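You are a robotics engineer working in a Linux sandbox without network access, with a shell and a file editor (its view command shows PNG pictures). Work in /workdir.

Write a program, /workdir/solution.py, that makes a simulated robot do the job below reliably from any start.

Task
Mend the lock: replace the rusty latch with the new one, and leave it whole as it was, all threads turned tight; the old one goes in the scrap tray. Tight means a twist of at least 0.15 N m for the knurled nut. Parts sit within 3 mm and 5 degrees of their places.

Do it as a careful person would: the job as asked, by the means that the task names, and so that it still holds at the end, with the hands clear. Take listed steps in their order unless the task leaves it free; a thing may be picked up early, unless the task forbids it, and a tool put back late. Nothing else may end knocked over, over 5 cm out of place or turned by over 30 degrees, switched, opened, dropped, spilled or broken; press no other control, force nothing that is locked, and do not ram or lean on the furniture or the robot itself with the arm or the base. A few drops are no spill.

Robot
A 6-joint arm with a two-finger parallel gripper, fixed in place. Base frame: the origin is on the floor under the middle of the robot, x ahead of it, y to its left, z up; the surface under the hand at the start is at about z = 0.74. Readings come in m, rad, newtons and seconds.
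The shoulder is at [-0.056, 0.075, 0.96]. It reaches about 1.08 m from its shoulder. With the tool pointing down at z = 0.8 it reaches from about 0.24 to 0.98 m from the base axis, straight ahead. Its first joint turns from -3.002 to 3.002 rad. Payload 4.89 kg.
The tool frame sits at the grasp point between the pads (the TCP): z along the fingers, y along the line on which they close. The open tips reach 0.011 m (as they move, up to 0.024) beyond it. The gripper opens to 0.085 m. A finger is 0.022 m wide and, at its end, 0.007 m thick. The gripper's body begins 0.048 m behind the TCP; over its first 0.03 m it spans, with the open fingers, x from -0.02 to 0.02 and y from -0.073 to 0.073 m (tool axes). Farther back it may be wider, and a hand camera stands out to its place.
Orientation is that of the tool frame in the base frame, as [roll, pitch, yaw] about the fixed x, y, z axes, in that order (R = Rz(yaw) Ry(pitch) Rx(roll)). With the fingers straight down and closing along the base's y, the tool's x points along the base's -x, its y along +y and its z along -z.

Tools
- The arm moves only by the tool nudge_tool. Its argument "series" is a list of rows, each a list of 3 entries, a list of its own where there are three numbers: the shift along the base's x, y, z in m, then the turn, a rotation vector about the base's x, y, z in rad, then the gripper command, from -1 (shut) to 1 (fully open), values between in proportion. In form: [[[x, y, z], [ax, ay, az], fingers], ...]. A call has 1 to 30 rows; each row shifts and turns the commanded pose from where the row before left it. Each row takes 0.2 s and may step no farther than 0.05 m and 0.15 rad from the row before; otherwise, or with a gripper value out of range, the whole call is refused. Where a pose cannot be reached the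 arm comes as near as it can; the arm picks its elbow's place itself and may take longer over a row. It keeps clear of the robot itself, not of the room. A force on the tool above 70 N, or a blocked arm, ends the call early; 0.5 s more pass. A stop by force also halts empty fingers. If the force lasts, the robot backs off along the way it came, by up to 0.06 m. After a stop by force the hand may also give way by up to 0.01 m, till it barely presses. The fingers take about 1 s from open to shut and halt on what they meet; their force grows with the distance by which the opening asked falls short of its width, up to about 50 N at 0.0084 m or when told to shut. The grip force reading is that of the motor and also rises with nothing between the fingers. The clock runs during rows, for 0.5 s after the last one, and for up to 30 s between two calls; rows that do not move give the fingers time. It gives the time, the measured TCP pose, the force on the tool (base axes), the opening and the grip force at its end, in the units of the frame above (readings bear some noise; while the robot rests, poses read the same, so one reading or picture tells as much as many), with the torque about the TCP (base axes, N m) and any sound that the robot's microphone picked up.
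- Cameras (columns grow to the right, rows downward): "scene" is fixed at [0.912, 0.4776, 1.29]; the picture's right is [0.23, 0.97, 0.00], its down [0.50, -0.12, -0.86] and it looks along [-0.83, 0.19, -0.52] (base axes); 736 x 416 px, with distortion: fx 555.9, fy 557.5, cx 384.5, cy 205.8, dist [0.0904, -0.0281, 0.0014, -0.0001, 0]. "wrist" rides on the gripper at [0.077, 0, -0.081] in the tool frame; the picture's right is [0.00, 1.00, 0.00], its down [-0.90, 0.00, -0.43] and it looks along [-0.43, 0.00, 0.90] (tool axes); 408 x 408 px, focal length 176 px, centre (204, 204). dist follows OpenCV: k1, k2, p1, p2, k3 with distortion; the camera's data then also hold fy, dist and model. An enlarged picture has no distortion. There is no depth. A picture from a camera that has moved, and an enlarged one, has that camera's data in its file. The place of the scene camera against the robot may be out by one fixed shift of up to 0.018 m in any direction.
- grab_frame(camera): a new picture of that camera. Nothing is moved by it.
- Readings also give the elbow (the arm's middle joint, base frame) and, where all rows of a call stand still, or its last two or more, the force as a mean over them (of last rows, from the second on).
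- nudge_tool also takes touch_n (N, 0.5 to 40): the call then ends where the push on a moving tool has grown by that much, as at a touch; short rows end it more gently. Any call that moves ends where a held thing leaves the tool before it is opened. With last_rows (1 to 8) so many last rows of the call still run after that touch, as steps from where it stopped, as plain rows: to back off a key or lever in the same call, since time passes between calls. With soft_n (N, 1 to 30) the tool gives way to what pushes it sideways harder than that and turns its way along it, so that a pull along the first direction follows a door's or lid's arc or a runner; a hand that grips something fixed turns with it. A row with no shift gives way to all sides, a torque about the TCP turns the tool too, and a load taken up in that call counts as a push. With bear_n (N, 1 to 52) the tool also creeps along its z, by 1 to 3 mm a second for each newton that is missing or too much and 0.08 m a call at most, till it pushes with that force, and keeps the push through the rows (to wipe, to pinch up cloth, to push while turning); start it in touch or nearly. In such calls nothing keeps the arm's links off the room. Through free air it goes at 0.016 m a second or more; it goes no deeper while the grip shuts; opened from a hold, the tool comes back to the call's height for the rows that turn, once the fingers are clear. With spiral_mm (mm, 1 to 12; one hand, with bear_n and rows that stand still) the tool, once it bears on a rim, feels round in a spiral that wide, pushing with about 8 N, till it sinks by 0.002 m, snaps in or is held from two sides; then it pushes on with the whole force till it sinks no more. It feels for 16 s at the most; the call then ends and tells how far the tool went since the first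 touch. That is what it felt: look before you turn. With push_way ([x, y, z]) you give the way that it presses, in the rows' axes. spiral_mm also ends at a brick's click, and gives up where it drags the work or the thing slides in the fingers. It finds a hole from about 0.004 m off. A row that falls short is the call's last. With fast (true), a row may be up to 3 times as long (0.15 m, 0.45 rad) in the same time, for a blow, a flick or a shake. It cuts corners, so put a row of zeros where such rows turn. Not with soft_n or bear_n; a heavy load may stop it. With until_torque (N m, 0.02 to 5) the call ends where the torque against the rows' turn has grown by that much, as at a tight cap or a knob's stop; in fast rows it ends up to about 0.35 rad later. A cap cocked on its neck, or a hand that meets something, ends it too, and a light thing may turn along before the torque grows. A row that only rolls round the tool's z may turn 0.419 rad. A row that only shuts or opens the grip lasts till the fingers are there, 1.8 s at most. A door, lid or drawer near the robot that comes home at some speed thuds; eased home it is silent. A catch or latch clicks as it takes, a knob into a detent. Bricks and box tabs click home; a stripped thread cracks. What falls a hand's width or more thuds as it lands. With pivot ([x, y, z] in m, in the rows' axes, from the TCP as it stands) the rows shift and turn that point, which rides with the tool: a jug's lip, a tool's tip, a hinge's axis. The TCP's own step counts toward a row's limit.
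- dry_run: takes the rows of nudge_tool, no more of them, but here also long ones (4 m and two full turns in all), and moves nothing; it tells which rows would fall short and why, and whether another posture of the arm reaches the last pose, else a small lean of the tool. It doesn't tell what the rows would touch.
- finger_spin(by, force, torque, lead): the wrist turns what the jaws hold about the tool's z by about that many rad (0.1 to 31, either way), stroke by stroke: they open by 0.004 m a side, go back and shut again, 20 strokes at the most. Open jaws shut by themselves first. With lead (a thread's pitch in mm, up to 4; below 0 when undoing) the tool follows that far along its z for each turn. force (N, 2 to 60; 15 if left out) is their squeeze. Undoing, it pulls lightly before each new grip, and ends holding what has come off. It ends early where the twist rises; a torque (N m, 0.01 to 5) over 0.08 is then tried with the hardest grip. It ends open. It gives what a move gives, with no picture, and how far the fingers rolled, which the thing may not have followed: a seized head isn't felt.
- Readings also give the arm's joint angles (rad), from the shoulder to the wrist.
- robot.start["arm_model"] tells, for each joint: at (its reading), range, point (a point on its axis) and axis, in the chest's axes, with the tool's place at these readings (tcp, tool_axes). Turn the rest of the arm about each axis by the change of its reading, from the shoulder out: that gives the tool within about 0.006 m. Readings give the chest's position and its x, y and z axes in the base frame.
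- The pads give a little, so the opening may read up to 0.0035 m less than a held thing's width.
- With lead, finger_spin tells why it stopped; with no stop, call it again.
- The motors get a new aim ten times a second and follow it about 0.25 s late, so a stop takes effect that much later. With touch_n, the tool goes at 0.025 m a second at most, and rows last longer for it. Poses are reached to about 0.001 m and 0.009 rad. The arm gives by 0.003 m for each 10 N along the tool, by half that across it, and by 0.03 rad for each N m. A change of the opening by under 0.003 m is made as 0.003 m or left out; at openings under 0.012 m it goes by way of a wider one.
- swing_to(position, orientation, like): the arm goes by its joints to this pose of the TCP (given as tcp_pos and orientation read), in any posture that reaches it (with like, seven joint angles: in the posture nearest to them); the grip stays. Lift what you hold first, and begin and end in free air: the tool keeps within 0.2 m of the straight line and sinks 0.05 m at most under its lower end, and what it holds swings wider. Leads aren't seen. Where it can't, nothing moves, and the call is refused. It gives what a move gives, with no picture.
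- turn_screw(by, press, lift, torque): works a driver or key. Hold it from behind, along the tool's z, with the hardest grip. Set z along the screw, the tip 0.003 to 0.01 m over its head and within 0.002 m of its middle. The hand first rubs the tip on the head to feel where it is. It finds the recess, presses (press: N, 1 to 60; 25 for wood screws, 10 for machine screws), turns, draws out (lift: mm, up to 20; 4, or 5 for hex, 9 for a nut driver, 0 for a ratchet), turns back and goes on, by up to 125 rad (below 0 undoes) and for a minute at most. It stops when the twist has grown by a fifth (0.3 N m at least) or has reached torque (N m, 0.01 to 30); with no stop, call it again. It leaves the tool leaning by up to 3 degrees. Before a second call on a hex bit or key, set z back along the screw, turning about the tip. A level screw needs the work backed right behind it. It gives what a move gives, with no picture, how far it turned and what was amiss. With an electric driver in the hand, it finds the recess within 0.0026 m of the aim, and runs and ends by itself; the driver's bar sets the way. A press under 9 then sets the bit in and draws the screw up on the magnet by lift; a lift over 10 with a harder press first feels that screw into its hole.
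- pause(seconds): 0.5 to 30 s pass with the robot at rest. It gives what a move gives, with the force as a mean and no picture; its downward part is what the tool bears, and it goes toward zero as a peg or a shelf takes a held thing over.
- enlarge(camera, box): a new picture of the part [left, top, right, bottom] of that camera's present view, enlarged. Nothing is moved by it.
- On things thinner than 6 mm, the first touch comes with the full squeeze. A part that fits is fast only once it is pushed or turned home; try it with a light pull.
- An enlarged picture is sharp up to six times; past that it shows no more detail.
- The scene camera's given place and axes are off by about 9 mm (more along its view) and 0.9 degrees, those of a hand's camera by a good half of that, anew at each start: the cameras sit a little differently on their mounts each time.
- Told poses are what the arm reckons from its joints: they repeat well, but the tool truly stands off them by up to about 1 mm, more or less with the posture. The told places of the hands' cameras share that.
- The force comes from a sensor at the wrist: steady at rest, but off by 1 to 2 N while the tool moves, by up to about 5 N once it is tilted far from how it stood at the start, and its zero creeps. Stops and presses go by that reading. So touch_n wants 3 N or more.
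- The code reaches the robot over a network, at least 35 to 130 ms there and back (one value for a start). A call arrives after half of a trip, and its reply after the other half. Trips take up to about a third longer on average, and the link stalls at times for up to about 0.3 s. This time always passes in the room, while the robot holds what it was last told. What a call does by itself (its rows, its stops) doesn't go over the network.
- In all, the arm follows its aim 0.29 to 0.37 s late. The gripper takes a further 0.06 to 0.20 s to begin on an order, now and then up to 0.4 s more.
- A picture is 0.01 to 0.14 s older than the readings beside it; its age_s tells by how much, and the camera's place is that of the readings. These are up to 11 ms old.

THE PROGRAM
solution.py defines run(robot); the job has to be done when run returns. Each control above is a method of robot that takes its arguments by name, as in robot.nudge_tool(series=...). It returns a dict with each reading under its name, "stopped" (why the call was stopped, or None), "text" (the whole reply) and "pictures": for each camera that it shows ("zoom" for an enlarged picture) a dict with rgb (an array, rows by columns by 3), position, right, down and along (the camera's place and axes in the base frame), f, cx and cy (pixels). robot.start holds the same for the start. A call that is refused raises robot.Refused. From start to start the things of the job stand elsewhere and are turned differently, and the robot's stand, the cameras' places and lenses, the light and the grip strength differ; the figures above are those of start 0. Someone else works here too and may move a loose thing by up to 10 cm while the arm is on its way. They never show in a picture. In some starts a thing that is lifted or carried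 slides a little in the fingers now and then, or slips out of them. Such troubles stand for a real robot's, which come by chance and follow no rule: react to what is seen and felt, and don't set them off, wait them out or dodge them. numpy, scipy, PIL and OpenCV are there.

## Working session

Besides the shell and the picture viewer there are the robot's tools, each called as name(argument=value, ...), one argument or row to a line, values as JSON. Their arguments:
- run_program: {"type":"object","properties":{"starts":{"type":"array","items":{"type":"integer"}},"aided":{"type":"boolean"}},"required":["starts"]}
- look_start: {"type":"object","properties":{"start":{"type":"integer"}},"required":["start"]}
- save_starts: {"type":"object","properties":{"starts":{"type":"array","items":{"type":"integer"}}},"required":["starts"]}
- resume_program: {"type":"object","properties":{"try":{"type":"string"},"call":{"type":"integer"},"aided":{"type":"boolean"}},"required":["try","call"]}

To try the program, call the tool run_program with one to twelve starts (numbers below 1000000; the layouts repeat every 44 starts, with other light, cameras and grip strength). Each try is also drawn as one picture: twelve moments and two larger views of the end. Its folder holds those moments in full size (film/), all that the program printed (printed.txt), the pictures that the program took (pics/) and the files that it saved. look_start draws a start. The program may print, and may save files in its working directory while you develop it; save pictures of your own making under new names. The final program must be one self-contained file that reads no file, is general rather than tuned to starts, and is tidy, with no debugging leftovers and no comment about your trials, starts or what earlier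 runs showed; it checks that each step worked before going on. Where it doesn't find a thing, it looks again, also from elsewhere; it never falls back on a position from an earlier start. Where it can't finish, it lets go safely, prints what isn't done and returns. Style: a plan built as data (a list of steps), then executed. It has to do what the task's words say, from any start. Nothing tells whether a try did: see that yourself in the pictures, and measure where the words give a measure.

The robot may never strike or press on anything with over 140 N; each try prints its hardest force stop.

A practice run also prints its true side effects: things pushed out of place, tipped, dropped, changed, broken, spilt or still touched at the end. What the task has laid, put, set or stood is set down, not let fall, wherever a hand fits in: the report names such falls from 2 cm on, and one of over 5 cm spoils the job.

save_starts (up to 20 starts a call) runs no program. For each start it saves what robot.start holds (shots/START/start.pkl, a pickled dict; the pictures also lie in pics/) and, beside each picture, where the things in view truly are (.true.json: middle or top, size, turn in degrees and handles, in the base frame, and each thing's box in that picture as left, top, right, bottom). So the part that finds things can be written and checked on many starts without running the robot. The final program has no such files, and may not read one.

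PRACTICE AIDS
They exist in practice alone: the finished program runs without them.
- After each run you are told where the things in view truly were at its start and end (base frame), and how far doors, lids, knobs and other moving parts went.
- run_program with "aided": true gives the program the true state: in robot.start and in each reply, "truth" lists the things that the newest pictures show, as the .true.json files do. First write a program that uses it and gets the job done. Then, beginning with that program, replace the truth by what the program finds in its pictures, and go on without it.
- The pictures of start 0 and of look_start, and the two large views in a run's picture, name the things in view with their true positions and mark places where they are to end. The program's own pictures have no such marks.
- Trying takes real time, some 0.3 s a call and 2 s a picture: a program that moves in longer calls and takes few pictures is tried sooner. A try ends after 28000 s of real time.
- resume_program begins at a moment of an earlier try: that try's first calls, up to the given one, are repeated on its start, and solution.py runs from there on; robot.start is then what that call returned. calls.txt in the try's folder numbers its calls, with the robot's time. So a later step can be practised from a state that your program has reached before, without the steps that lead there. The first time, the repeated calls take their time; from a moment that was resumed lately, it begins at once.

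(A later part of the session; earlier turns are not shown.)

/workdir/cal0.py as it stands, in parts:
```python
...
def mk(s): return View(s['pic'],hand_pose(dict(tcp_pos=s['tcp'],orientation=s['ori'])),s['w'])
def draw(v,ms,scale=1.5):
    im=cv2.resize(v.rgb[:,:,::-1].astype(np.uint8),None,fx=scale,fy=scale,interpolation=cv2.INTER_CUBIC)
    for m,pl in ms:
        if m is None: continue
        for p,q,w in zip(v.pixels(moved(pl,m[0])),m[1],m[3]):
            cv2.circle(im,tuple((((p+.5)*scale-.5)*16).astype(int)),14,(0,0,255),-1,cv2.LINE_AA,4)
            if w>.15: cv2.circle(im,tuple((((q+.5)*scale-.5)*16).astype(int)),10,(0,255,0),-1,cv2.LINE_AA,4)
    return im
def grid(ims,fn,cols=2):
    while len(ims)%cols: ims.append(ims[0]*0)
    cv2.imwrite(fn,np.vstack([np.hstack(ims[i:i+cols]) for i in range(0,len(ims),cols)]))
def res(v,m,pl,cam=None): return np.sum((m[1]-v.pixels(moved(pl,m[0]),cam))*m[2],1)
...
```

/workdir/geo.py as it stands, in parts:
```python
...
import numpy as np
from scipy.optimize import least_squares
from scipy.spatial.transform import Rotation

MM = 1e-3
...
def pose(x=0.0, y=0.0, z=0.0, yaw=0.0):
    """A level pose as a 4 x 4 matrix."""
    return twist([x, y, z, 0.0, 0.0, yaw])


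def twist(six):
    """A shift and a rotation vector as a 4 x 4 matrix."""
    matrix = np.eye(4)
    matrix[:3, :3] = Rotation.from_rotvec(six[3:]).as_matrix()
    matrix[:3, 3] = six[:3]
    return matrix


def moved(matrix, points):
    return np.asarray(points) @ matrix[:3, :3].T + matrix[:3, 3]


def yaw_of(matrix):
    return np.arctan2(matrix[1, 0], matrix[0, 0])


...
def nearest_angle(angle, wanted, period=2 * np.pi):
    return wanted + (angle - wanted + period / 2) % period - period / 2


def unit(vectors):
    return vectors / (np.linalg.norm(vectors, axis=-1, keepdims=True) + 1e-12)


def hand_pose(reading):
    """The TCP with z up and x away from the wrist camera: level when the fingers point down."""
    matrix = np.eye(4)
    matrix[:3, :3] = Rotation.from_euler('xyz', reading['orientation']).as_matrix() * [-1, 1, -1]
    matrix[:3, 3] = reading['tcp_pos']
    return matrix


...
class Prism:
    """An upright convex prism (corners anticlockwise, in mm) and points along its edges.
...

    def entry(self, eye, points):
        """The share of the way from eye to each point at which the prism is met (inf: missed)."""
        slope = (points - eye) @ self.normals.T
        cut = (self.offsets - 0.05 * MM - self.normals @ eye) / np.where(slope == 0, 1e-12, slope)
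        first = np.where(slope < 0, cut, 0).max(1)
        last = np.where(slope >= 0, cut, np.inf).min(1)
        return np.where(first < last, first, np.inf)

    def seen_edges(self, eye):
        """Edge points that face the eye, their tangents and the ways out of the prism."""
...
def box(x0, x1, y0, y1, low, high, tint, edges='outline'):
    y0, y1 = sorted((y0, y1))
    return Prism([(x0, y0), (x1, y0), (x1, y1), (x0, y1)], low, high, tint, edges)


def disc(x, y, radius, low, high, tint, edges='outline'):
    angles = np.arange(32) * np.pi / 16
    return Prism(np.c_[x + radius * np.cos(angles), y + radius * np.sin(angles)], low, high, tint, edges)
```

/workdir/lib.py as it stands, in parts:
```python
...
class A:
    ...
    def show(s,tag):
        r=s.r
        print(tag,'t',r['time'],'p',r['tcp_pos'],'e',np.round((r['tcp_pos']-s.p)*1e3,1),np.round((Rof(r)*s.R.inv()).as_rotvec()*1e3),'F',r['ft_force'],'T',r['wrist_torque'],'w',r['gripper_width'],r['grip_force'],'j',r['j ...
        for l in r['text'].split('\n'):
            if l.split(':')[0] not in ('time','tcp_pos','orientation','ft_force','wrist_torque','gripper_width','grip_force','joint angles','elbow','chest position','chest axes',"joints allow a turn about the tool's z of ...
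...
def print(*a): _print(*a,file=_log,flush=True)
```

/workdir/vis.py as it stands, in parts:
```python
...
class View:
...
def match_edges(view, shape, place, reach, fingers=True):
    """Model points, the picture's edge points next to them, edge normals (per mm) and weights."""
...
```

View /tmp/a.png

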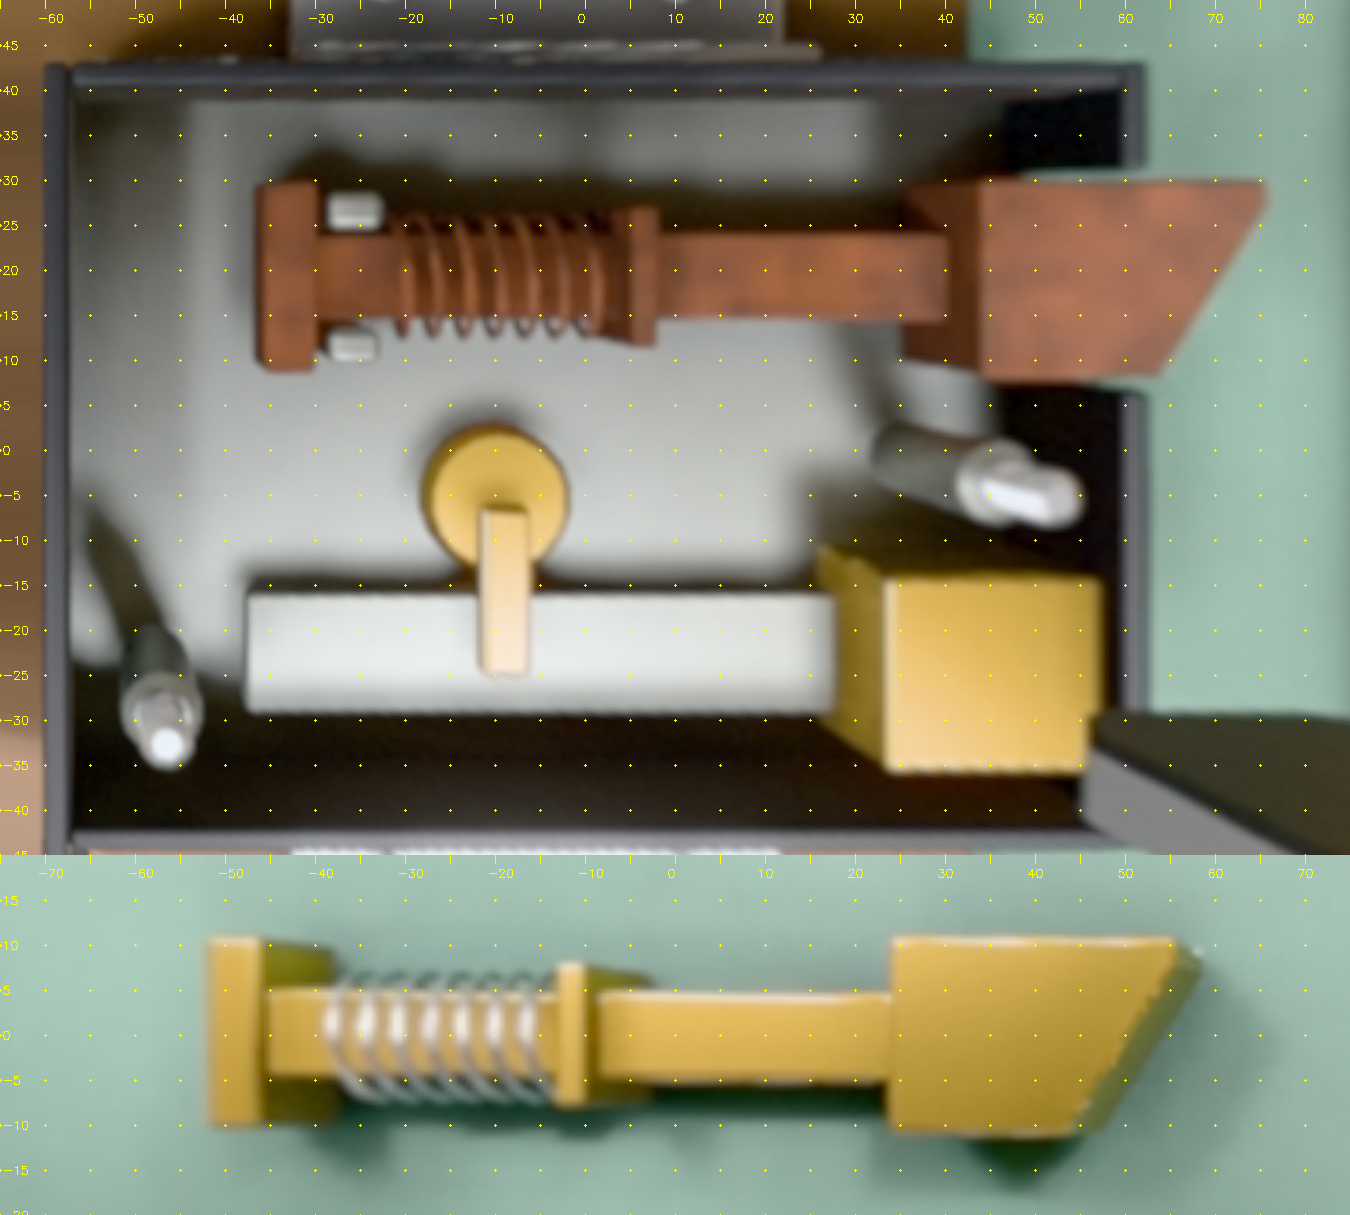

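```bash
cd /workdir; cat > dims.py <<'E'
from cal0 import *
def bundle(groups,mk_shape,D,mounts,reaches=(3,1.5,1,.7),sd=1.0,show=None):
    """groups: list of (views, start pose, spread, mount index); D: dict of free dims; mounts: list of (six, sigma)"""
    keys=list(D); d0=np.array([D[k] for k in keys],float); nd=len(keys); ng=len(groups)
    sig=np.r_[[sd]*nd,np.concatenate([g[2] for g in groups]),np.concatenate([m[1] for m in mounts])]; x=np.zeros(len(sig))
    def unpack(x):
        P=[g[1]@twist(x[nd+6*i:nd+6*i+6]) for i,g in enumerate(groups)]; o=nd+6*ng
        return P,[twist(m[0]+x[o+6*i:o+6*i+6]) for i,m in enumerate(mounts)]
    for reach in reaches:
        P,K=unpack(x); dd=d0+x[:nd]; obs=[]
        for gi,g in enumerate(groups):
            shp=lambda d,v: mk_shape(dict(zip(keys,d)),g[4],v)
            for v in g[0]:
                v.camera=v.told@K[g[3]]; sh=shp(dd,v); pl=P[gi] if g[4]!='fingers' else v.hand@P[gi]
                m=match_edges(v,sh,pl,reach,g[4]!='fingers')
                if m is None: continue
                J=np.zeros((nd,)+m[0].shape)
                for k in range(nd):
                    s2=shp(dd+1e-3*np.eye(nd)[k],v)
                    for pi in np.unique(m[4]):
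                        if len(s2[pi].points)!=len(sh[pi].points): s2=shp(dd-1e-3*np.eye(nd)[k],v); sg=-1; break
                    else: sg=1
                    for pi in np.unique(m[4]):
                        sel=m[4]==pi
                        if np.array_equal(s2[pi].corners,sh[pi].corners): continue
                        idx=np.argmin(np.linalg.norm(m[0][sel][:,None]-sh[pi].points,axis=2),1)
                        if len(s2[pi].points)==len(sh[pi].points): J[k,sel]=sg*(s2[pi].points[idx]-sh[pi].points[idx])/1e-3
                obs.append((v,m,gi,J))
        def rs(x):
            P,K=unpack(x)
            return [res(v,[m[0]+np.tensordot(d0+x[:nd]-dd,J,1)]+list(m[1:]),P[gi] if groups[gi][4]!='fingers' else v.hand@P[gi],v.told@K[groups[gi][3]]) for v,m,gi,J in obs]
        w=np.concatenate([o[1][3] for o in obs])
        def f(u):
            r=np.concatenate(rs(u*sig)); return np.r_[np.sign(r)*np.sqrt(w*np.log1p((r/(reach*.2))**2)),u]
        sol=least_squares(f,x/sig,method='lm',max_nfev=400); x=sol.x*sig
    sdv=np.sqrt(np.diag(np.linalg.inv(sol.jac.T@sol.jac)))*sig
    print(' '.join(f'{k}={v:.2f}({s:.2f})' for k,v,s in zip(keys,d0+x[:nd],sdv)))
    P,K=unpack(x)
    for i,g in enumerate(groups): print(g[4],P[i][:3,3]*1e3,Rotation.from_matrix(P[i][:3,:3]).as_euler('xyz',degrees=True),[float(np.median(np.abs(r[o[1][3]>.2])).round(2)) for r,o in zip(rs(x),obs) if o[2]==i])
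    for i,m in enumerate(mounts): print('mount',(m[0]+x[nd+6*ng+6*i:][:6])*1e3)
    return [(v,m,P[gi] if groups[gi][4]!='fingers' else v.hand@P[gi]) for v,m,gi,J in obs]
def shapes(d,kind,v):
    g=d.get
    nut=lambda x,y,z:[disc(x,y,g('nr',10.9),z,z+g('nh',13),'steel','rim'),disc(x,y,g('hr',2.6),z,z+g('nh',13),'steel','hole')]
    knob=[disc(g('kx',-6),g('ky',-6),g('kr',13),3,g('kz',23.5),'brass')]
    if kind=='lock': return [box(-60,60,-43,43,g('cz',-22),3,'dark')]+knob+nut(g('s0x',-47),g('s0y',-28),3)+nut(g('s1x',44),g('s1y',-3),3)
    if kind=='cover': return [box(-60,60,-43,43,0,3,'dark')]+knob
    if kind=='nut': return nut(0,0,0)
    if kind in('brass','rust'):
        return [box(-55.5,g('t1',-49.5),-g('tw',10.5),g('tw',10.5),g('t0z',0),g('tz',12.5),kind),box(g('t1',-49.5),g('h0',24),-g('sw',5),g('sw',5),g('s0z',2),g('sz',10),kind),
            box(g('c0',-14.5),g('c1',-11.5),-g('cw',8),g('cw',8),g('c0z',0),g('c1z',14),kind),
            Prism([(g('h0',24),-g('hw',11)),(g('h1',44),-g('hw',11)),(g('h2',55.5),g('hy',9)),(g('h2',55.5),g('hw',11)),(g('h0',24),g('hw',11))],0,g('hz',17),kind),box(-42,-14,-7.5,7.5,0,14,kind,None)]
    if kind=='fingers':
        half,tip=v.opening/MM/2+g('fo',0),-np.interp(v.opening,[0.022,0.03,0.04,0.06,0.085],[23.7,23.3,22.3,18.6,10.8])+g('ft',0); sh=[]
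        for s in(-1,1): sh+=[box(-g('fx',11),g('fx',11),s*half,s*(half+g('fw',7)),tip,tip+37,'dark'),box(-9,9,s*(half+6),s*(half+16),tip+4,tip+37,'dark',None),box(-21,21,s*min(half,5),s*90,tip+28,70,'dark',None)]
        return sh
if __name__=='__main__':
    d=pickle.load(open('runs/014_start21/data.pkl','rb')); S=d['shots']; V=[mk(s) for s in S]
    K=np.linalg.inv(V[0].hand)@V[0].told; K[:3,3]=np.mean([(np.linalg.inv(v.hand)@v.told)[:3,3] for v in V],0); print(K[:3,3]*1e3)
    K[:3,:3]=Rotation.from_matrix([(np.linalg.inv(v.hand)@v.told)[:3,:3] for v in V]).mean().as_matrix()
    for v in V: v.hand=v.told@np.linalg.inv(K)
    flat=np.array([.003,.003,1e-5,1e-5,1e-5,.05]); free=np.array([.003,.003,.003,.01,.01,.05])
    G=[(V[1:7]+[V[8]],pose(.4556,.6995,.782),[.003,.003,.0001,.003,.003,.05],0,'lock'),([V[16]],pose(.5076,.5265,.74),flat,0,'cover'),([V[15]],pose(.5076,.5255,.82),free,0,'cover'),
       ([V[10]],pose(.395,.458,.74),flat,0,'nut'),([V[13]],pose(.605,.44,.74),flat,0,'nut'),
       ([V[17]],pose(.476,.7185,.761),flat,0,'rust'),(V[22:25],pose(.114,.624,.74,np.radians(174)),flat,0,'brass'),([V[25]],pose(.114,.6245,.82,np.radians(174)),free,0,'brass')]
    D=dict(nr=10.9,nh=13,hr=2.6,kx=-6,ky=-6,kr=13,kz=23.5,cz=-22,s0x=-47,s0y=-28,s1x=44,s1y=-3,t1=-49.5,tw=10.5,t0z=0,tz=12.5,h0=24,sw=5,s0z=2,sz=10,c0=-14.5,c1=-11.5,cw=8,c0z=0,c1z=14,hw=11,h1=44,h2=55.5,hy=9,hz=17)
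    G.append(([V[i] for i in(1,2,3,4,5,6,7)],np.eye(4),[.001,.001,.001,.01,.01,.01],0,'fingers')); D.update(fo=0,fw=7)
    O=bundle(G,shapes,D,[(np.array([6.4,-3.2,-7.4,3,-2.8,-1])*1e-3,[.002]*3+[.01]*3)])
    pickle.dump(O,open('/tmp/O.pkl','wb'))
    grid([draw(v,[(m,p)]) for v,m,p in [O[i] for i in (8,11,14,17)]],'/tmp/a.png')
E
time python3 dims.py
```

```text
[-76.67  -0.38  81.99]
nr=11.37(0.01) nh=13.09(0.05) hr=2.47(0.01) kx=-6.03(0.03) ky=-5.76(0.03) kr=12.92(0.02) kz=23.16(0.08) cz=-22.81(0.14) s0x=-47.16(0.03) s0y=-28.18(0.03) s1x=44.11(0.03) s1y=-3.07(0.03) t1=-48.03(0.11) tw=10.63(0.04) t0z=1.69(0.38) tz=12.50(0.23) h0=24.11(0.10) sw=5.06(0.03) s0z=2.09(0.99) sz=10.91(0.59) c0=-14.21(0.40) c1=-11.45(0.26) cw=7.86(0.04) c0z=0.44(0.55) c1z=14.50(0.65) hw=10.93(0.02) h1=43.10(0.19) h2=55.06(0.17) hy=8.16(0.18) hz=17.40(0.25) fo=-0.11(0.33) fw=7.97(0.10)
lock [455.65 699.52 781.83] [-0.3  -0.05  0.06] [0.13, 0.14, 0.14, 0.08, 0.08, 0.08, 0.14]
cover [507.86 526.31 740.  ] [-0.   -0.    0.02] [0.1]
cover [508.01 525.91 820.07] [-0.34 -0.24 -0.14] [0.03]
nut [394.58 458.09 740.  ] [0. 0. 0.] [0.18]
nut [605.62 439.7  740.  ] [0.   0.   0.01] [0.19]
rust [476.   718.67 761.  ] [0.   0.   0.04] [0.07]
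brass [114.12 623.81 740.  ] [ -0.    -0.   173.79] [0.38, 0.13, 0.1]
brass [114.11 624.45 819.55] [ -0.29  -0.3  173.62] [0.07]
fingers [ 1.9  -0.32  1.49] [0.11 0.03 0.19] [0.09, 0.06, 0.07, 0.09, 0.07, 0.05, 0.23]
mount [ 6.44 -2.8  -7.7   4.77 -2.99 -1.32]
real	1m0.809s
user	0m59.515s
sys	0m0.462s
```

View /tmp/a.png

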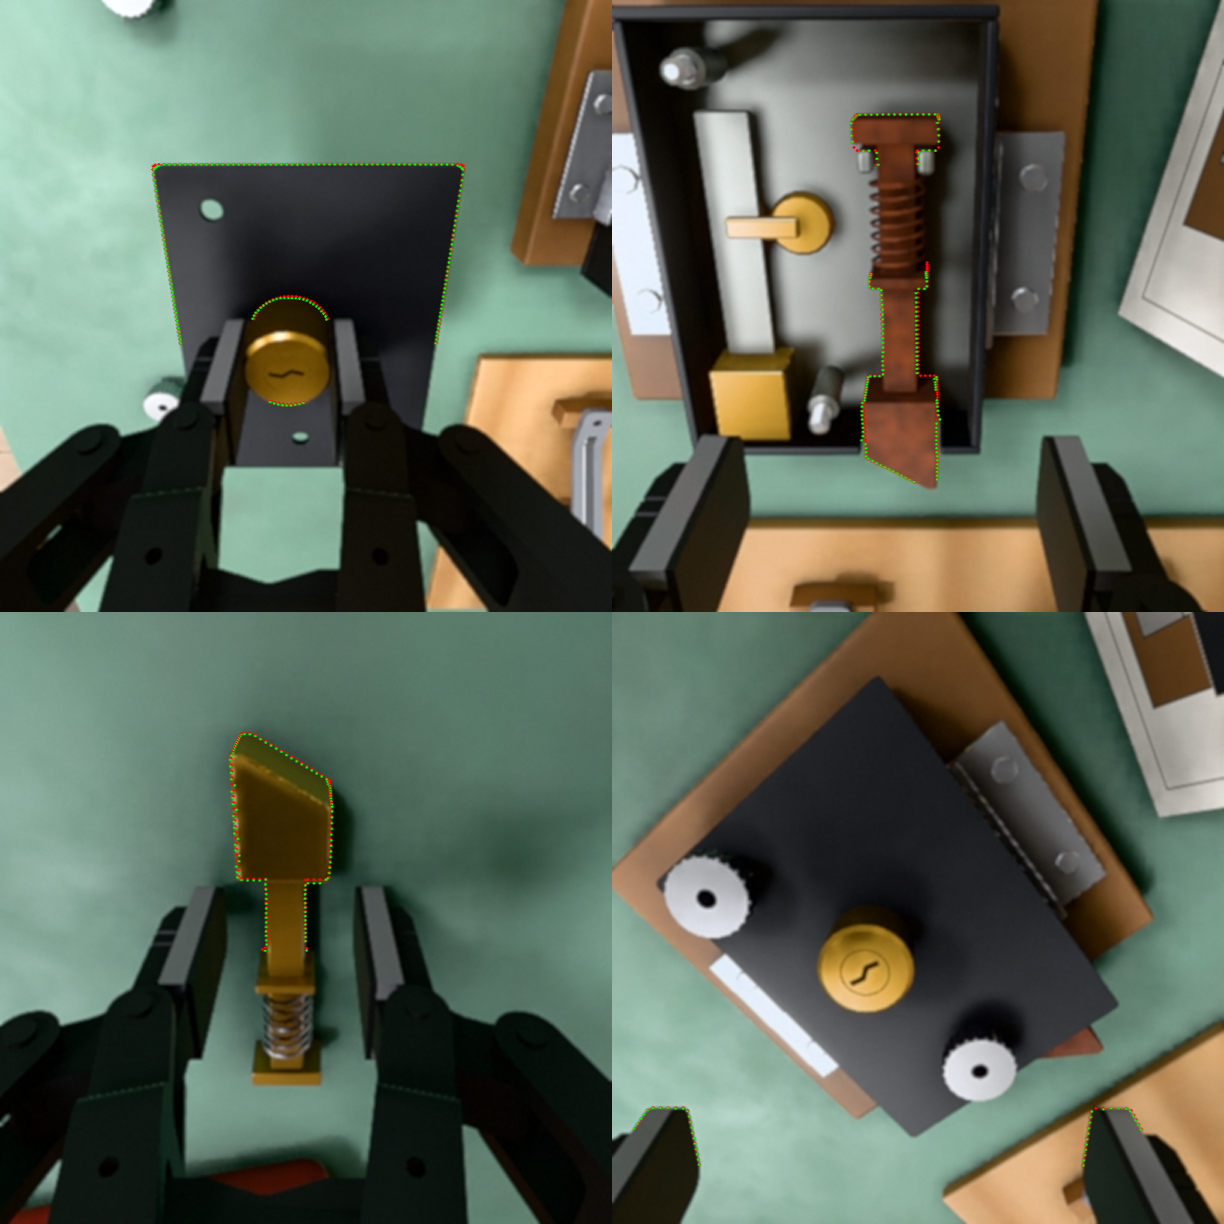

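```bash
cd /workdir; python3 - <<'E'
from cal0 import *
import json
Ks=[];rows=[]
for i in range(44):
    d=pickle.load(open(f'shots/{i}/start.pkl','rb')); v=View(d['pictures']['wrist']); K=np.linalg.inv(hand_pose(d))@v.told
    Ks.append(np.r_[K[:3,3]*1e3,Rotation.from_matrix(K[:3,:3]).as_euler('xyz',degrees=True)])
    T={}
    for c in('scene','wrist'):
        t=json.load(open(f'shots/{i}/pics/000_{c}.true.json')); t=t if isinstance(t,list) else t.get('things',t)
        for x in t: T.setdefault(x['name'],x)
    if 'leaflet' not in T: print(i,'no leaflet'); continue
    L=T['leaflet']; P=pose(*L['centre'][:2],0,np.radians(L['yaw'])); c=lambda n: np.array((T[n].get('centre') or T[n].get('top')))
    rob=moved(np.linalg.inv(P),[0,0,0]); s=np.sign(rob[1])
    out=[]
    for n in('lock cover','new latch','scrap tray'):
        if n in T: q=moved(np.linalg.inv(P),c(n)); out+=[q[0],s*q[1]-0.0965]
        else: out+=[np.nan]*2
    rows.append([i]+out)
Ks=np.array(Ks); print(Ks.mean(0),Ks.std(0))
R=np.array(rows); print(np.nanmin(R,0),np.nanmax(R,0)); print(R[np.nanmin(R[:,2::2],1)<0.08])
E
grep -h -o "stopped in row.*" runs/0*/printed.txt | sed 's/row [0-9]*/row N/' | cut -c1-330| sort | uniq -c | sort -rn | head; head -c 900 runs/014_start21/calls.txt; python3 -c "
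import pickle
d=pickle.load(open('/workdir/shots/0/start.pkl','rb')); print(d.keys())"
```

```text
0 no leaflet
1 no leaflet
2 no leaflet
3 no leaflet
4 no leaflet
5 no leaflet
6 no leaflet
7 no leaflet
8 no leaflet
10 no leaflet
11 no leaflet
12 no leaflet
13 no leaflet
14 no leaflet
15 no leaflet
16 no leaflet
17 no leaflet
18 no leaflet
19 no leaflet
20 no leaflet
21 no leaflet
23 no leaflet
24 no leaflet
25 no leaflet
26 no leaflet
27 no leaflet
28 no leaflet
29 no leaflet
30 no leaflet
31 no leaflet
32 no leaflet
33 no leaflet
35 no leaflet
36 no leaflet
37 no leaflet
38 no leaflet
39 no leaflet
40 no leaflet
41 no leaflet
42 no leaflet
43 no leaflet
[-76.96   0.01  81.94 154.51   0.    90.01] [0.56 0.4  0.22 0.04 0.07 0.05]
[ 9.    0.21  0.07 -0.19  0.11 -0.1   0.17] [34.    0.33  0.2   0.06  0.17  0.19  0.32]
[[9.   0.33 0.07 0.01 0.11 0.19 0.17]]
     30 stopped in row N: the force on the tool changed by as much as was asked; the commanded pose now lies on the ro
     18 stopped in row N: the force on the tool changed by as much as was asked; the commanded pose now lies on the row's line, as far along as the tool got
     13 stopped in row N: the force on the tool changed by as much as was asked; the commanded pose now lies on the r
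      1 stopped in row N: the held thing left the tool; the commanded pose is now the measured one
1 3.3 s nudge_tool
2 3.4 s grab_frame
3 3.5 s enlarge
4 6.8 s nudge_tool
5 6.9 s enlarge
6 9.0 s nudge_tool
7 9.1 s enlarge
8 11.2 s nudge_tool
9 11.2 s enlarge
10 13.4 s nudge_tool
11 13.4 s enlarge
12 15.6 s nudge_tool
13 15.6 s enlarge
14 18.9 s nudge_tool
15 19.0 s grab_frame
16 21.1 s nudge_tool
17 21.2 s enlarge
18 22.9 s nudge_tool
19 91.2 s finger_spin
20 154.0 s finger_spin
21 200.1 s finger_spin
22 201.1 s nudge_tool
23 207.2 s nudge_tool
24 207.2 s enlarge
25 208.4 s nudge_tool
26 210.6 s nudge_tool
27 211.9 s nudge_tool
28 213.0 s nudge_tool
29 213.1 s enlarge
30 215.2 s nudge_tool
31 215.3 s enlarge
32 217.0 s nudge_tool
33 285.6 s finger_spin
34 348.9 s finger_spin
35 395.3 s finger_spin
36 396.2 s nudge_tool
37 402.4 s nudge_tool
38 402.4 s enlarge
39 403.5 s nudge_tool
40 405.8 s nudge_tool
41 407.1 s nudge_tool
42 408.2 s nudge_tool
43 408.3 s enlarge
44 411.5 s nudge_todict_keys(['stopped', 'text', 'time', 'tcp_pos', 'orientation', 'ft_force', 'wrist_torque', 'gripper_width', 'grip_force', 'joint angles', 'elbow', 'chest position', 'chest axes', 'pictures', 'arm_model'])
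```

```bash
cd /workdir; mkdir -p src; python3 - <<'E'
g=open('geo.py').read()
head='''"""Mends a lock: takes it apart, puts the new latch in place of the rusty one and closes it again.

Things are found by fitting simple solid models to the edges in the wrist camera's pictures.
The camera is calibrated on the closed lock first. Lengths are in metres, except in the models.
"""
from dataclasses import dataclass

'''
g=head+g.replace("from scipy.optimize import least_squares\n","")
open('src/a_geo.py','w').write(g)
E
cat > src/b_models.py <<'E'


STUDS = [(-47.1, -28.1), (44.1, -3.1)]      # mm, from the middle of the cover
KNOB = (-6.0, -5.8)
PLATE = 3.0                                 # thickness of the cover
CASE_HEIGHT = 42.0                          # underside of the cover, over the bench
LATCH_SEAT = (20.4, 19.1, -21.0)


def nut_shape(x=0.0, y=0.0, z=0.0):
    return [disc(x, y, 11.3, z, z + 13, 'steel', 'rim'), disc(x, y, 2.5, z, z + 13, 'steel', 'hole')]


def cover_shape(low=0.0):
    return [box(-60, 60, -43, 43, low, PLATE, 'dark'), disc(*KNOB, 12.9, PLATE, 23.2, 'brass')]


def lock_shape():
    return cover_shape(-22.5) + nut_shape(*STUDS[0], PLATE) + nut_shape(*STUDS[1], PLATE)


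def latch_shape(tint):
    """Tail plate, shank, spring, collar and bevelled head, which points along x."""
    return [box(-55.8, -49.5, -10.6, 10.6, 1, 12.5, tint),
            box(-49.5, 24, -5, 5, 2, 10.8, tint),
            box(-42, -14.3, -7.5, 7.5, 0, 14, tint, None),
            box(-14.3, -11.4, -7.9, 7.9, 0.5, 14.5, tint),
            Prism([(24, -11), (43.1, -11), (55.1, 8.2), (55.1, 11), (24, 11)], 0, 17.3, tint)]


def tray_shape():
    corners = [(80, 44), (74, 50), (-74, 50), (-80, 44)]
    return [Prism(corners + [(-x, -y) for x, y in corners], 8, 22, 'red')]


def gripper_shape(opening):
    """Boxes round the pads, the fingers and the palm, in the frame of the hand."""
    half = opening / MM / 2 - 0.5
    tip = -np.interp(opening, [0.022, 0.04, 0.06, 0.085], [23.7, 22.3, 18.6, 10.8])
    shape = [box(-21, 21, -15, 15, 38, 70, 'dark', None)]
    for side in (-1, 1):
        shape += [box(-11, 11, side * half, side * (half + 9), tip, tip + 38, 'dark', None),
                  box(-9, 9, side * (half + 8), side * (half + 17), tip + 4, tip + 38, 'dark', None),
                  box(-21, 21, side * min(half, 9), side * 90, tip + 30, 70, 'dark', None)]
    return shape


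# ---------------------------------------------------------------- pictures

BENCH_COLOUR = np.array([0.79, 1.18, 1.03])


def ramp(values, low, high):
    return np.clip((values - low) / (high - low), 0, 1)


def sample(image, pixels):
    pixels = pixels.astype(np.float32)
    return cv2.remap(image, pixels[..., 0], pixels[..., 1], cv2.INTER_LINEAR, borderMode=cv2.BORDER_REPLICATE)


def colour_cast(rgb):
    """The camera's gain in each colour, judged by the green bench."""
    colours = rgb.reshape(-1, 3).astype(float) + 1
    red, green, blue = colours.T
    bench = colours[(green > 1.2 * red) & (green > 0.95 * blue) & (green > 70) & (green < 245)]
    if len(bench) < 500:
        return np.ones(3)
    return np.median(bench / bench.mean(1, keepdims=True), 0) / BENCH_COLOUR


class View:
    """A picture, the camera that took it, and how well each pixel matches the tints of the models."""

    def __init__(self, picture, cast, mount=np.zeros(6)):
        self.rgb = picture['rgb'].astype(np.float32)
        self.told = np.eye(4)
        self.told[:3] = np.array([picture[key] for key in ('right', 'down', 'along', 'position')]).T
        self.told[:3, :3] = Rotation.from_matrix(self.told[:3, :3]).as_matrix()
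        self.camera = self.told @ twist(mount)
        self.focal = np.array([picture['f'], picture.get('fy', picture['f'])])
        self.centre = np.array([picture['cx'], picture['cy']]) - 0.5
        self.distortion = picture.get('dist', [0, 0])[:2]
        self.clear = np.zeros(self.rgb.shape[:2], np.float32)
        self.clear[3:-3, 3:-3] = 1
        smooth = cv2.GaussianBlur(self.rgb, (0, 0), 0.7) / cast.astype(np.float32)
        total = smooth.sum(2)
        red, green, blue = smooth.transpose(2, 0, 1) / (total + 20)
        grey = 1 - ramp(np.maximum(np.abs(green - red), np.abs(red - blue) * 0.7), 0.04, 0.085)
        self.tints = {
            'dark': grey * (1 - ramp(total, 230, 370)),
            'steel': grey * ramp(total, 130, 280),
            'brass': ramp(np.minimum(red, green) - blue, 0.12, 0.2),
            'rust': ramp(red - green, 0.08, 0.16) * ramp(green - blue - 0.12 * (red - green), -0.01, 0.02),
            'red': ramp(red - green, 0.15, 0.25),
            'bench': ramp(green - red, 0.04, 0.08)}

    def pixels(self, points, camera=None):
        local = moved(np.linalg.inv(self.camera if camera is None else camera), points)
        flat = local[..., :2] / np.maximum(local[..., 2:], 1e-3)
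        square = np.minimum(np.sum(flat ** 2, -1, keepdims=True), 1.5)
        k1, k2 = self.distortion
        return np.clip(flat * (1 + k1 * square + k2 * square ** 2) * self.focal + self.centre, -2e4, 2e4)

    def blot(self, shape, place):
        """Marks the pixels that a shape covers as showing nothing of use."""
        for prism in shape:
            hull = cv2.convexHull(self.pixels(moved(place, prism.corners)).astype(np.int32))
            cv2.fillConvexPoly(self.clear, hull, 0)
            cv2.polylines(self.clear, [hull], True, 0, 5)

    def from_above(self, tint, xs, ys, z):
        """A map of a tint on a level plane: 1 where it is, -1 where it is not, 0 where unseen."""
        pixels = self.pixels(np.stack(np.meshgrid(xs, ys, [z], indexing='ij'), -1)[:, :, 0])
        return (2 * sample(self.tints[tint], pixels) - 1) * sample(self.clear, pixels)


# ---------------------------------------------------------------- searching

def landmarks(shape):
    """Points on a shape's top faces (positive weights) and just beside them (negative ones)."""
    marks = []
    for tint in {prism.tint for prism in shape}:
        on, beside = [], []
        for prism in shape:
            if prism.tint != tint or prism.edges not in ('outline', 'rim'):
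                continue
            top = (prism.others[:, 2] > 0.5)
            points, out = prism.points[top], prism.faces[top]
            every = max(1, len(points) // 20)
            inner = np.vstack([(points - 2.5 * MM * out)[::every], ((points + points.mean(0)) / 2)[::2 * every]])
            outer = (points + 5 * MM * out)[::every]
            on += [p for p in inner if not any(q.spans(p) and q.offsets[-2] > p[2] for q in shape)]
            beside += [p for p in outer if not any(q.spans(p) and q.tint == tint for q in shape)]
        marks += [(p, tint, 1 / len(on)) for p in on] + [(p, tint, -1 / len(beside)) for p in beside]
    scale = sum(abs(weight) for _, _, weight in marks)
    return [(point, tint, weight / scale) for point, tint, weight in marks]


def search(view, shape, middle, radius, z, period, cell=2 * MM, count=3):
    """The level poses at height z that best match a shape's tints, as (score, pose), best first."""
    marks = landmarks(shape)
    pad = int(max(np.hypot(*point[:2]) for point, _, _ in marks) / cell) + 2
    size = 2 * int(radius / cell) + 1
    steps = (np.arange(size + 2 * pad) - pad - size // 2) * cell
    maps = {key: view.from_above(key[0], middle[0] + steps, middle[1] + steps, z + key[1])
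            for key in {(tint, round(point[2], 3)) for point, tint, _ in marks}}
    best, best_yaw = np.full((size, size), -1.0), np.zeros((size, size))
    for yaw in np.arange(0, max(period, 0.01), np.pi / 36):
        score, turn = np.zeros((size, size), np.float32), pose(yaw=yaw)
        for point, tint, weight in marks:
            i, j = pad + np.rint(moved(turn, point)[:2] / cell).astype(int)
            score += weight * maps[tint, round(point[2], 3)][i:i + size, j:j + size]
        best_yaw[score > best] = yaw
        best = np.maximum(best, score)
    found, apart = [], int(0.02 / cell)
    for _ in range(count):
        i, j = np.unravel_index(np.argmax(best), best.shape)
        found.append((best[i, j], pose(middle[0] + steps[pad + i], middle[1] + steps[pad + j], z, best_yaw[i, j])))
        best[max(0, i - apart):i + apart, max(0, j - apart):j + apart] = -1
    return found


# ---------------------------------------------------------------- fitting

@dataclass
class Edges:
    """Points on a model's edges, paired with the edges found near them in a view."""
    view: View
    points: np.ndarray
    pixels: np.ndarray
    normals: np.ndarray     # scaled so that a step in pixels becomes one in mm
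    merit: np.ndarray

    def gaps(self, place, camera=None):
        return np.sum((self.pixels - self.view.pixels(moved(place, self.points), camera)) * self.normals, 1)


def visible_edges(view, shape, place):
    """Rows of (point, tangent, way out, tint) for the model's edges that the view can show."""
    eye = moved(np.linalg.inv(place), view.camera[:3, 3])
    for prism in shape:
        if prism.edges is None:
            continue
        points, tangents, out = prism.seen_edges(eye)
        beside = points + 0.7 * MM * out
        keep = np.ones(len(points), bool)
        for other in shape:
            if other is not prism and other.edges != 'hole':
                keep &= other.entry(eye, points) > 1
                if other.tint == prism.tint and prism.edges == 'outline':
                    keep &= np.isinf(other.entry(eye, beside))
        if keep.any():
            keep &= sample(view.clear, view.pixels(moved(place, points))[None])[0] > 0.99
        if keep.any():
            yield points[keep], tangents[keep], out[keep], prism.tint


def match_edges(view, shape, place, reach):
    """Looks up to reach mm across each edge for a sharp change, best one where the tint ends."""
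    columns = [(np.zeros((0, 3)), np.zeros((0, 2)), np.zeros((0, 2)), np.zeros(0))]
    for points, tangents, out, tint in visible_edges(view, shape, place):
        at = view.pixels(moved(place, points))
        along = unit(view.pixels(moved(place, points + MM * tangents)) - at)
        across = view.pixels(moved(place, points + MM * out)) - at
        across -= along * np.sum(across * along, 1, keepdims=True)
        scale, across = np.linalg.norm(across, axis=1), unit(across)
        span = max(2.5, reach * np.median(scale))
        steps = np.arange(-np.ceil(span) - 4, np.ceil(span) + 4.1, 0.5)
        lines = at[:, None] + steps[:, None] * across[:, None]
        colour = sum(sample(view.rgb, lines + k * along[:, None]) for k in (-1.5, 0, 1.5)) / 3
        tinted = sample(view.tints[tint], lines)
        slope = np.linalg.norm(colour[:, 10:-6] - colour[:, 6:-10], axis=2)
        fall = (tinted[:, :-16] + tinted[:, 4:-12] - tinted[:, 12:-4] - tinted[:, 16:]) / 2
        steps = steps[8:-8]
        peak = np.zeros(slope.shape, bool)
        peak[:, 1:-1] = (slope[:, 1:-1] >= slope[:, :-2]) & (slope[:, 1:-1] > slope[:, 2:])
        merit = peak * slope / (slope + 20) * np.clip(0.35 + fall, 0, 1) * sample(view.clear, lines[:, 8:-8])
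        best = np.clip(np.argmax(merit * np.exp(-0.5 * (steps / span) ** 2), 1), 1, len(steps) - 2)
        rows = np.arange(len(at))
        before, top, after = (slope[rows, best + k] for k in (-1, 0, 1))
        shift = steps[best] + 0.25 * np.clip((before - after) / np.minimum(before - 2 * top + after, -1e-6), -1, 1)
        columns.append((points, at + shift[:, None] * across, across / scale[:, None], merit[rows, best]))
    return Edges(view, *(np.concatenate(column) for column in zip(*columns)))


def fit(views, shape, guess, spread, reach=5.0, mount_spread=None):
    """Moves a shape from a guess till its edges lie on those in the views.

    spread says how far it may plausibly shift and turn, in its own frame. With mount_spread the
    camera's mount is fitted too. Gives the pose, the least share of edges that a view bears
    out, and the mount.
    """
    scale = np.r_[spread, mount_spread if mount_spread else []]
    state = np.zeros(len(scale))

    def gaps(state, matches):
        change = state * scale
        place = guess @ twist(change[:6])
        return [m.gaps(place, m.view.told @ twist(change[6:]) if mount_spread else None) for m in matches]

    for reach in np.r_[reach, np.geomspace(reach, 0.8, 5)]:
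        if mount_spread:
            for view in views:
                view.camera = view.told @ twist((state * scale)[6:])
        matches = [match_edges(view, shape, guess @ twist((state * scale)[:6]), reach) for view in views]
        merit = np.concatenate([m.merit for m in matches])
        start, now = state.copy(), np.concatenate(gaps(state, matches))
        slopes = np.array([np.concatenate(gaps(state + 0.01 * step, matches)) - now
                           for step in np.eye(len(state))]).T / 0.01
        for width in reach * np.array([0.6, 0.4, 0.3, 0.25, 0.25, 0.25]):
            weights = 0.3 * merit / (width ** 2 + (now + slopes @ (state - start)) ** 2)
            weighted = slopes.T * weights
            state = np.linalg.solve(weighted @ slopes + np.eye(len(state)), weighted @ (slopes @ start - now))
    shares = []
    for m, gap in zip(matches, gaps(state, matches)):
        allowed = np.maximum(0.6, 0.9 * np.linalg.norm(m.normals, axis=1))
        shares.append(np.sum((np.abs(gap) < allowed) * ramp(m.merit, 0.08, 0.25)) / max(len(gap), 25))
    return guess @ twist((state * scale)[:6]), min(shares), (state * scale)[6:]
E
python3 - <<'E'
p='/workdir/src/a_geo.py'; s=open(p).read()
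s=s.replace('''    def entry(self, eye, points):''','''    def spans(self, point):
        """Whether the point lies straight over, in or under the prism."""
        return np.all(self.normals[:-2] @ point < self.offsets[:-2])

    def entry(self, eye, points):''')
open(p,'w').write(s)
E
cat src/a_geo.py src/b_models.py > v2.py
cat > t_scene.py <<'E'
from v2 import *
import pickle,json,time,sys
np.set_printoptions(precision=2,suppress=True,linewidth=170)
for i in range(int(sys.argv[1]),44,2):
    d=pickle.load(open(f'shots/{i}/start.pkl','rb')); T={}
    for c in('scene','wrist'):
        t=json.load(open(f'shots/{i}/pics/000_{c}.true.json')); t=t if isinstance(t,list) else t.get('things',t)
        for x in t: T.setdefault(x['name'],x)
    C=np.array(T['lock cover']['centre']); o=f'{i:2d}'
    for c in('scene','wrist'):
        p=d['pictures'][c]; cast=colour_cast(p['rgb']); v=View(p,cast)
        if c=='wrist': v.blot(gripper_shape(.085),hand_pose(d))
        t0=time.time(); F=search(v,lock_shape(),(0.2,0),1.0,.782,2*np.pi,4*MM)
        o+=f' | {cast} '+' '.join(f"{s:.2f}:{np.linalg.norm(P[:2,3]-C[:2])*1e3:4.0f}" for s,P in F)+f" y{np.degrees(nearest_angle(yaw_of(F[0][1])-np.radians(T['lock cover']['yaw']),0)):4.0f}"
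    print(o,round(time.time()-t0,1),flush=True)
E
(python3 t_scene.py 0 > /tmp/o0 & python3 t_scene.py 1 > /tmp/o1; wait; sort -n /tmp/o0 /tmp/o1)
```

```text
 0 | [1.03 0.96 1.03] 0.50:   8 0.38: 318 0.35: 108 y   0 | [1.05 0.97 1.  ] 0.33: 225 0.28: 508 0.26: 627 y  80 2.2
 1 | [1.07 0.98 0.97] 0.63:  23 0.50: 257 0.46: 145 y   0 | [1.08 0.97 0.97] 0.28: 659 0.27: 327 0.25: 611 y  -5 2.1
 2 | [1.1  0.96 0.97] 0.72:   9 0.44: 201 0.44: 227 y   0 | [1.08 0.97 0.97] 0.29: 798 0.26: 785 0.25: 873 y-170 2.0
 3 | [1.08 0.97 0.98] 0.66:  19 0.45: 136 0.42: 188 y   0 | [1.12 0.96 0.96] 0.25: 375 0.24: 669 0.24: 662 y 165 1.9
 4 | [1.08 0.95 0.99] 0.59:   9 0.42: 256 0.39:  25 y   0 | [1.07 0.97 0.98] 0.27: 619 0.22: 640 0.21: 620 y 100 2.0
 5 | [1.02 0.97 1.02] 0.53:   9 0.44: 400 0.38:  16 y   0 | [1.04 0.96 1.01] 0.24: 529 0.22: 176 0.22: 233 y-120 1.9
 6 | [1.11 0.96 0.96] 0.62:  18 0.47: 241 0.44: 335 y   0 | [1.08 0.96 0.99] 0.35:  91 0.34: 541 0.34:   5 y  10 2.2
 7 | [1.08 0.96 0.98] 0.63:   8 0.47: 355 0.45: 281 y   0 | [1.13 0.97 0.94] 0.41:  35 0.38:  15 0.29: 451 y-180 2.1
 8 | [1.08 0.98 0.97] 0.53:  14 0.46: 392 0.39:  39 y   0 | [1.08 0.97 0.97] 0.38:  25 0.38:   1 0.30:  90 y -75 2.0
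 9 | [1.1  0.96 0.97] 0.50:  15 0.44: 393 0.44: 252 y   0 | [1.09 0.95 0.99] 0.51: 356 0.30: 647 0.30: 333 y  25 1.9
10 | [1.08 0.97 0.97] 0.52:  14 0.51: 255 0.42: 202 y   0 | [1.14 0.97 0.94] 0.30: 574 0.25: 555 0.20: 578 y-110 2.4
11 | [1.11 0.96 0.96] 0.58:  29 0.46: 390 0.42: 280 y   0 | [1.15 0.96 0.94] 0.36: 212 0.34: 221 0.30: 670 y-120 2.1
12 | [1.07 0.95 1.  ] 0.56:  14 0.43: 273 0.38: 234 y   0 | [1.05 0.96 1.  ] 0.28:  51 0.25: 629 0.22: 635 y  80 2.0
13 | [1.09 0.98 0.95] 0.55:  19 0.48:  60 0.47: 341 y   0 | [1.04 0.98 0.99] 0.43:  16 0.35:  50 0.32: 112 y   0 2.0
14 | [1.12 0.97 0.95] 0.62:  38 0.43: 405 0.42: 309 y   0 | [1.11 0.96 0.97] 0.38: 291 0.35: 307 0.27: 638 y-120 2.1
15 | [1.08 0.98 0.96] 0.61:   7 0.48: 214 0.47: 251 y   0 | [1.07 0.98 0.96] 0.23: 336 0.23: 502 0.20: 482 y  75 2.1
16 | [1.12 0.97 0.94] 0.57:  14 0.53: 299 0.43: 208 y   0 | [1.1  0.97 0.96] 0.46:   8 0.38:  39 0.29:  99 y   0 1.9
17 | [1.06 0.96 1.  ] 0.64:  15 0.52: 211 0.47: 291 y   0 | [1.09 0.97 0.97] 0.33: 280 0.30: 605 0.28: 634 y-180 2.0
18 | [1.08 0.97 0.98] 0.68:  10 0.36:  74 0.35: 722 y   0 | [1.08 0.98 0.97] 0.31: 584 0.30: 211 0.30:  85 y 105 2.0
19 | [1.06 0.96 1.  ] 0.60:  32 0.47: 232 0.39:  38 y   0 | [1.06 0.97 0.99] 0.25: 705 0.24: 350 0.24: 749 y  60 2.0
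20 | [1.08 0.97 0.98] 0.55:  30 0.43:  12 0.43: 315 y   0 | [1.12 0.96 0.95] 0.30: 514 0.28: 205 0.28: 494 y -70 1.9
21 | [1.07 0.97 0.98] 0.65:  19 0.46: 234 0.46:  43 y   0 | [1.09 0.96 0.97] 0.24: 648 0.24: 635 0.23: 633 y -90 1.8
22 | [1.08 0.97 0.98] 0.57:  11 0.46: 373 0.43:  25 y   0 | [1.04 0.96 1.01] 0.36: 323 0.30: 559 0.27: 228 y  25 1.9
23 | [1.07 0.96 0.98] 0.58:  36 0.47: 266 0.42: 194 y   0 | [1.11 0.96 0.96] 0.38: 166 0.34:   9 0.31: 198 y -45 2.0
24 | [1.05 0.95 1.02] 0.59:  28 0.42: 289 0.40: 235 y   0 | [1.09 0.95 1.  ] 0.45:   2 0.36:  30 0.25:  55 y   0 1.8
25 | [1.03 0.97 1.01] 0.54:  18 0.41:  46 0.39: 372 y   0 | [1.01 0.97 1.02] 0.20: 544 0.16: 525 0.15: 669 y-100 1.8
26 | [1.14 0.95 0.95] 0.60:  29 0.52:  60 0.36: 186 y   0 | [1.07 0.96 0.99] 0.25: 681 0.24: 708 0.21: 670 y-120 1.9
27 | [1.05 0.96 1.  ] 0.61:  17 0.45:  34 0.42: 248 y   0 | [1.11 0.95 0.97] 0.56:   9 0.33:  31 0.27:  86 y   0 1.8
28 | [1.08 0.98 0.96] 0.54: 286 0.49:   4 0.43: 236 y  45 | [1.03 0.96 1.02] 0.35:   9 0.29: 282 0.29: 114 y   0 1.9
29 | [1.07 0.98 0.97] 0.64:   9 0.54:  33 0.40: 235 y   0 | [1.09 0.96 0.97] 0.29: 726 0.26: 771 0.26: 695 y -80 2.0
30 | [0.97 0.96 1.07] 0.58:   9 0.38:  35 0.37: 352 y   0 | [1.01 0.96 1.04] 0.23: 616 0.20: 587 0.17: 607 y-120 1.9
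31 | [1.08 0.96 0.98] 0.58:  13 0.39: 244 0.37: 347 y   0 | [1.09 0.97 0.97] 0.21: 544 0.20: 169 0.19: 199 y-105 2.0
32 | [1.07 0.98 0.97] 0.53:  15 0.52: 373 0.46: 273 y   0 | [1.1  0.97 0.96] 0.49:   4 0.36:  30 0.31: 200 y   0 1.9
33 | [1.07 0.96 0.99] 0.60:  36 0.46:  68 0.44: 206 y   0 | [1.1  0.97 0.95] 0.28: 674 0.25: 702 0.24: 645 y-120 1.9
34 | [1.06 0.97 0.99] 0.48:   9 0.41: 281 0.40: 161 y  -0 | [1.05 0.96 1.  ] 0.38:  11 0.33: 364 0.29:  85 y   5 2.0
35 | [1.07 0.97 0.98] 0.57:  16 0.44: 195 0.41: 430 y   0 | [1.08 0.96 0.99] 0.29: 118 0.28: 628 0.27: 596 y -30 1.8
36 | [1.11 0.96 0.96] 0.64:  29 0.45: 277 0.42: 383 y   0 | [1.08 0.97 0.97] 0.44:   2 0.36:  34 0.26: 510 y   0 1.8
37 | [1.16 0.96 0.92] 0.63:  18 0.49: 179 0.47: 226 y   0 | [1.11 0.97 0.94] 0.24: 540 0.19: 523 0.17: 588 y-165 2.3
38 | [0.96 0.97 1.07] 0.52:  29 0.37: 333 0.37:  38 y   0 | [0.98 0.98 1.04] 0.35:   5 0.31: 106 0.28: 300 y   0 1.8
39 | [1.09 0.96 0.97] 0.59:  15 0.44: 278 0.39: 221 y   5 | [1.07 0.97 0.97] 0.30: 669 0.26: 645 0.25: 480 y-115 1.9
40 | [1.11 0.97 0.95] 0.65:  29 0.46:  59 0.40: 209 y   0 | [1.11 0.96 0.96] 0.30: 677 0.29: 641 0.27: 382 y -80 1.8
41 | [1.01 0.97 1.03] 0.52:   2 0.36: 278 0.35:  86 y   0 | [0.97 0.97 1.05] 0.28: 253 0.28: 689 0.27: 202 y-180 1.8
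42 | [1.11 0.97 0.95] 0.56: 270 0.50:   7 0.48: 175 y  30 | [1.07 0.97 0.98] 0.25: 507 0.24: 610 0.24: 246 y-165 2.2
43 | [1.14 0.97 0.94] 0.64:  20 0.45:  27 0.43: 247 y   0 | [1.08 0.97 0.97] 0.49:   2 0.39:  34 0.27:  61 y   0 2.0
```

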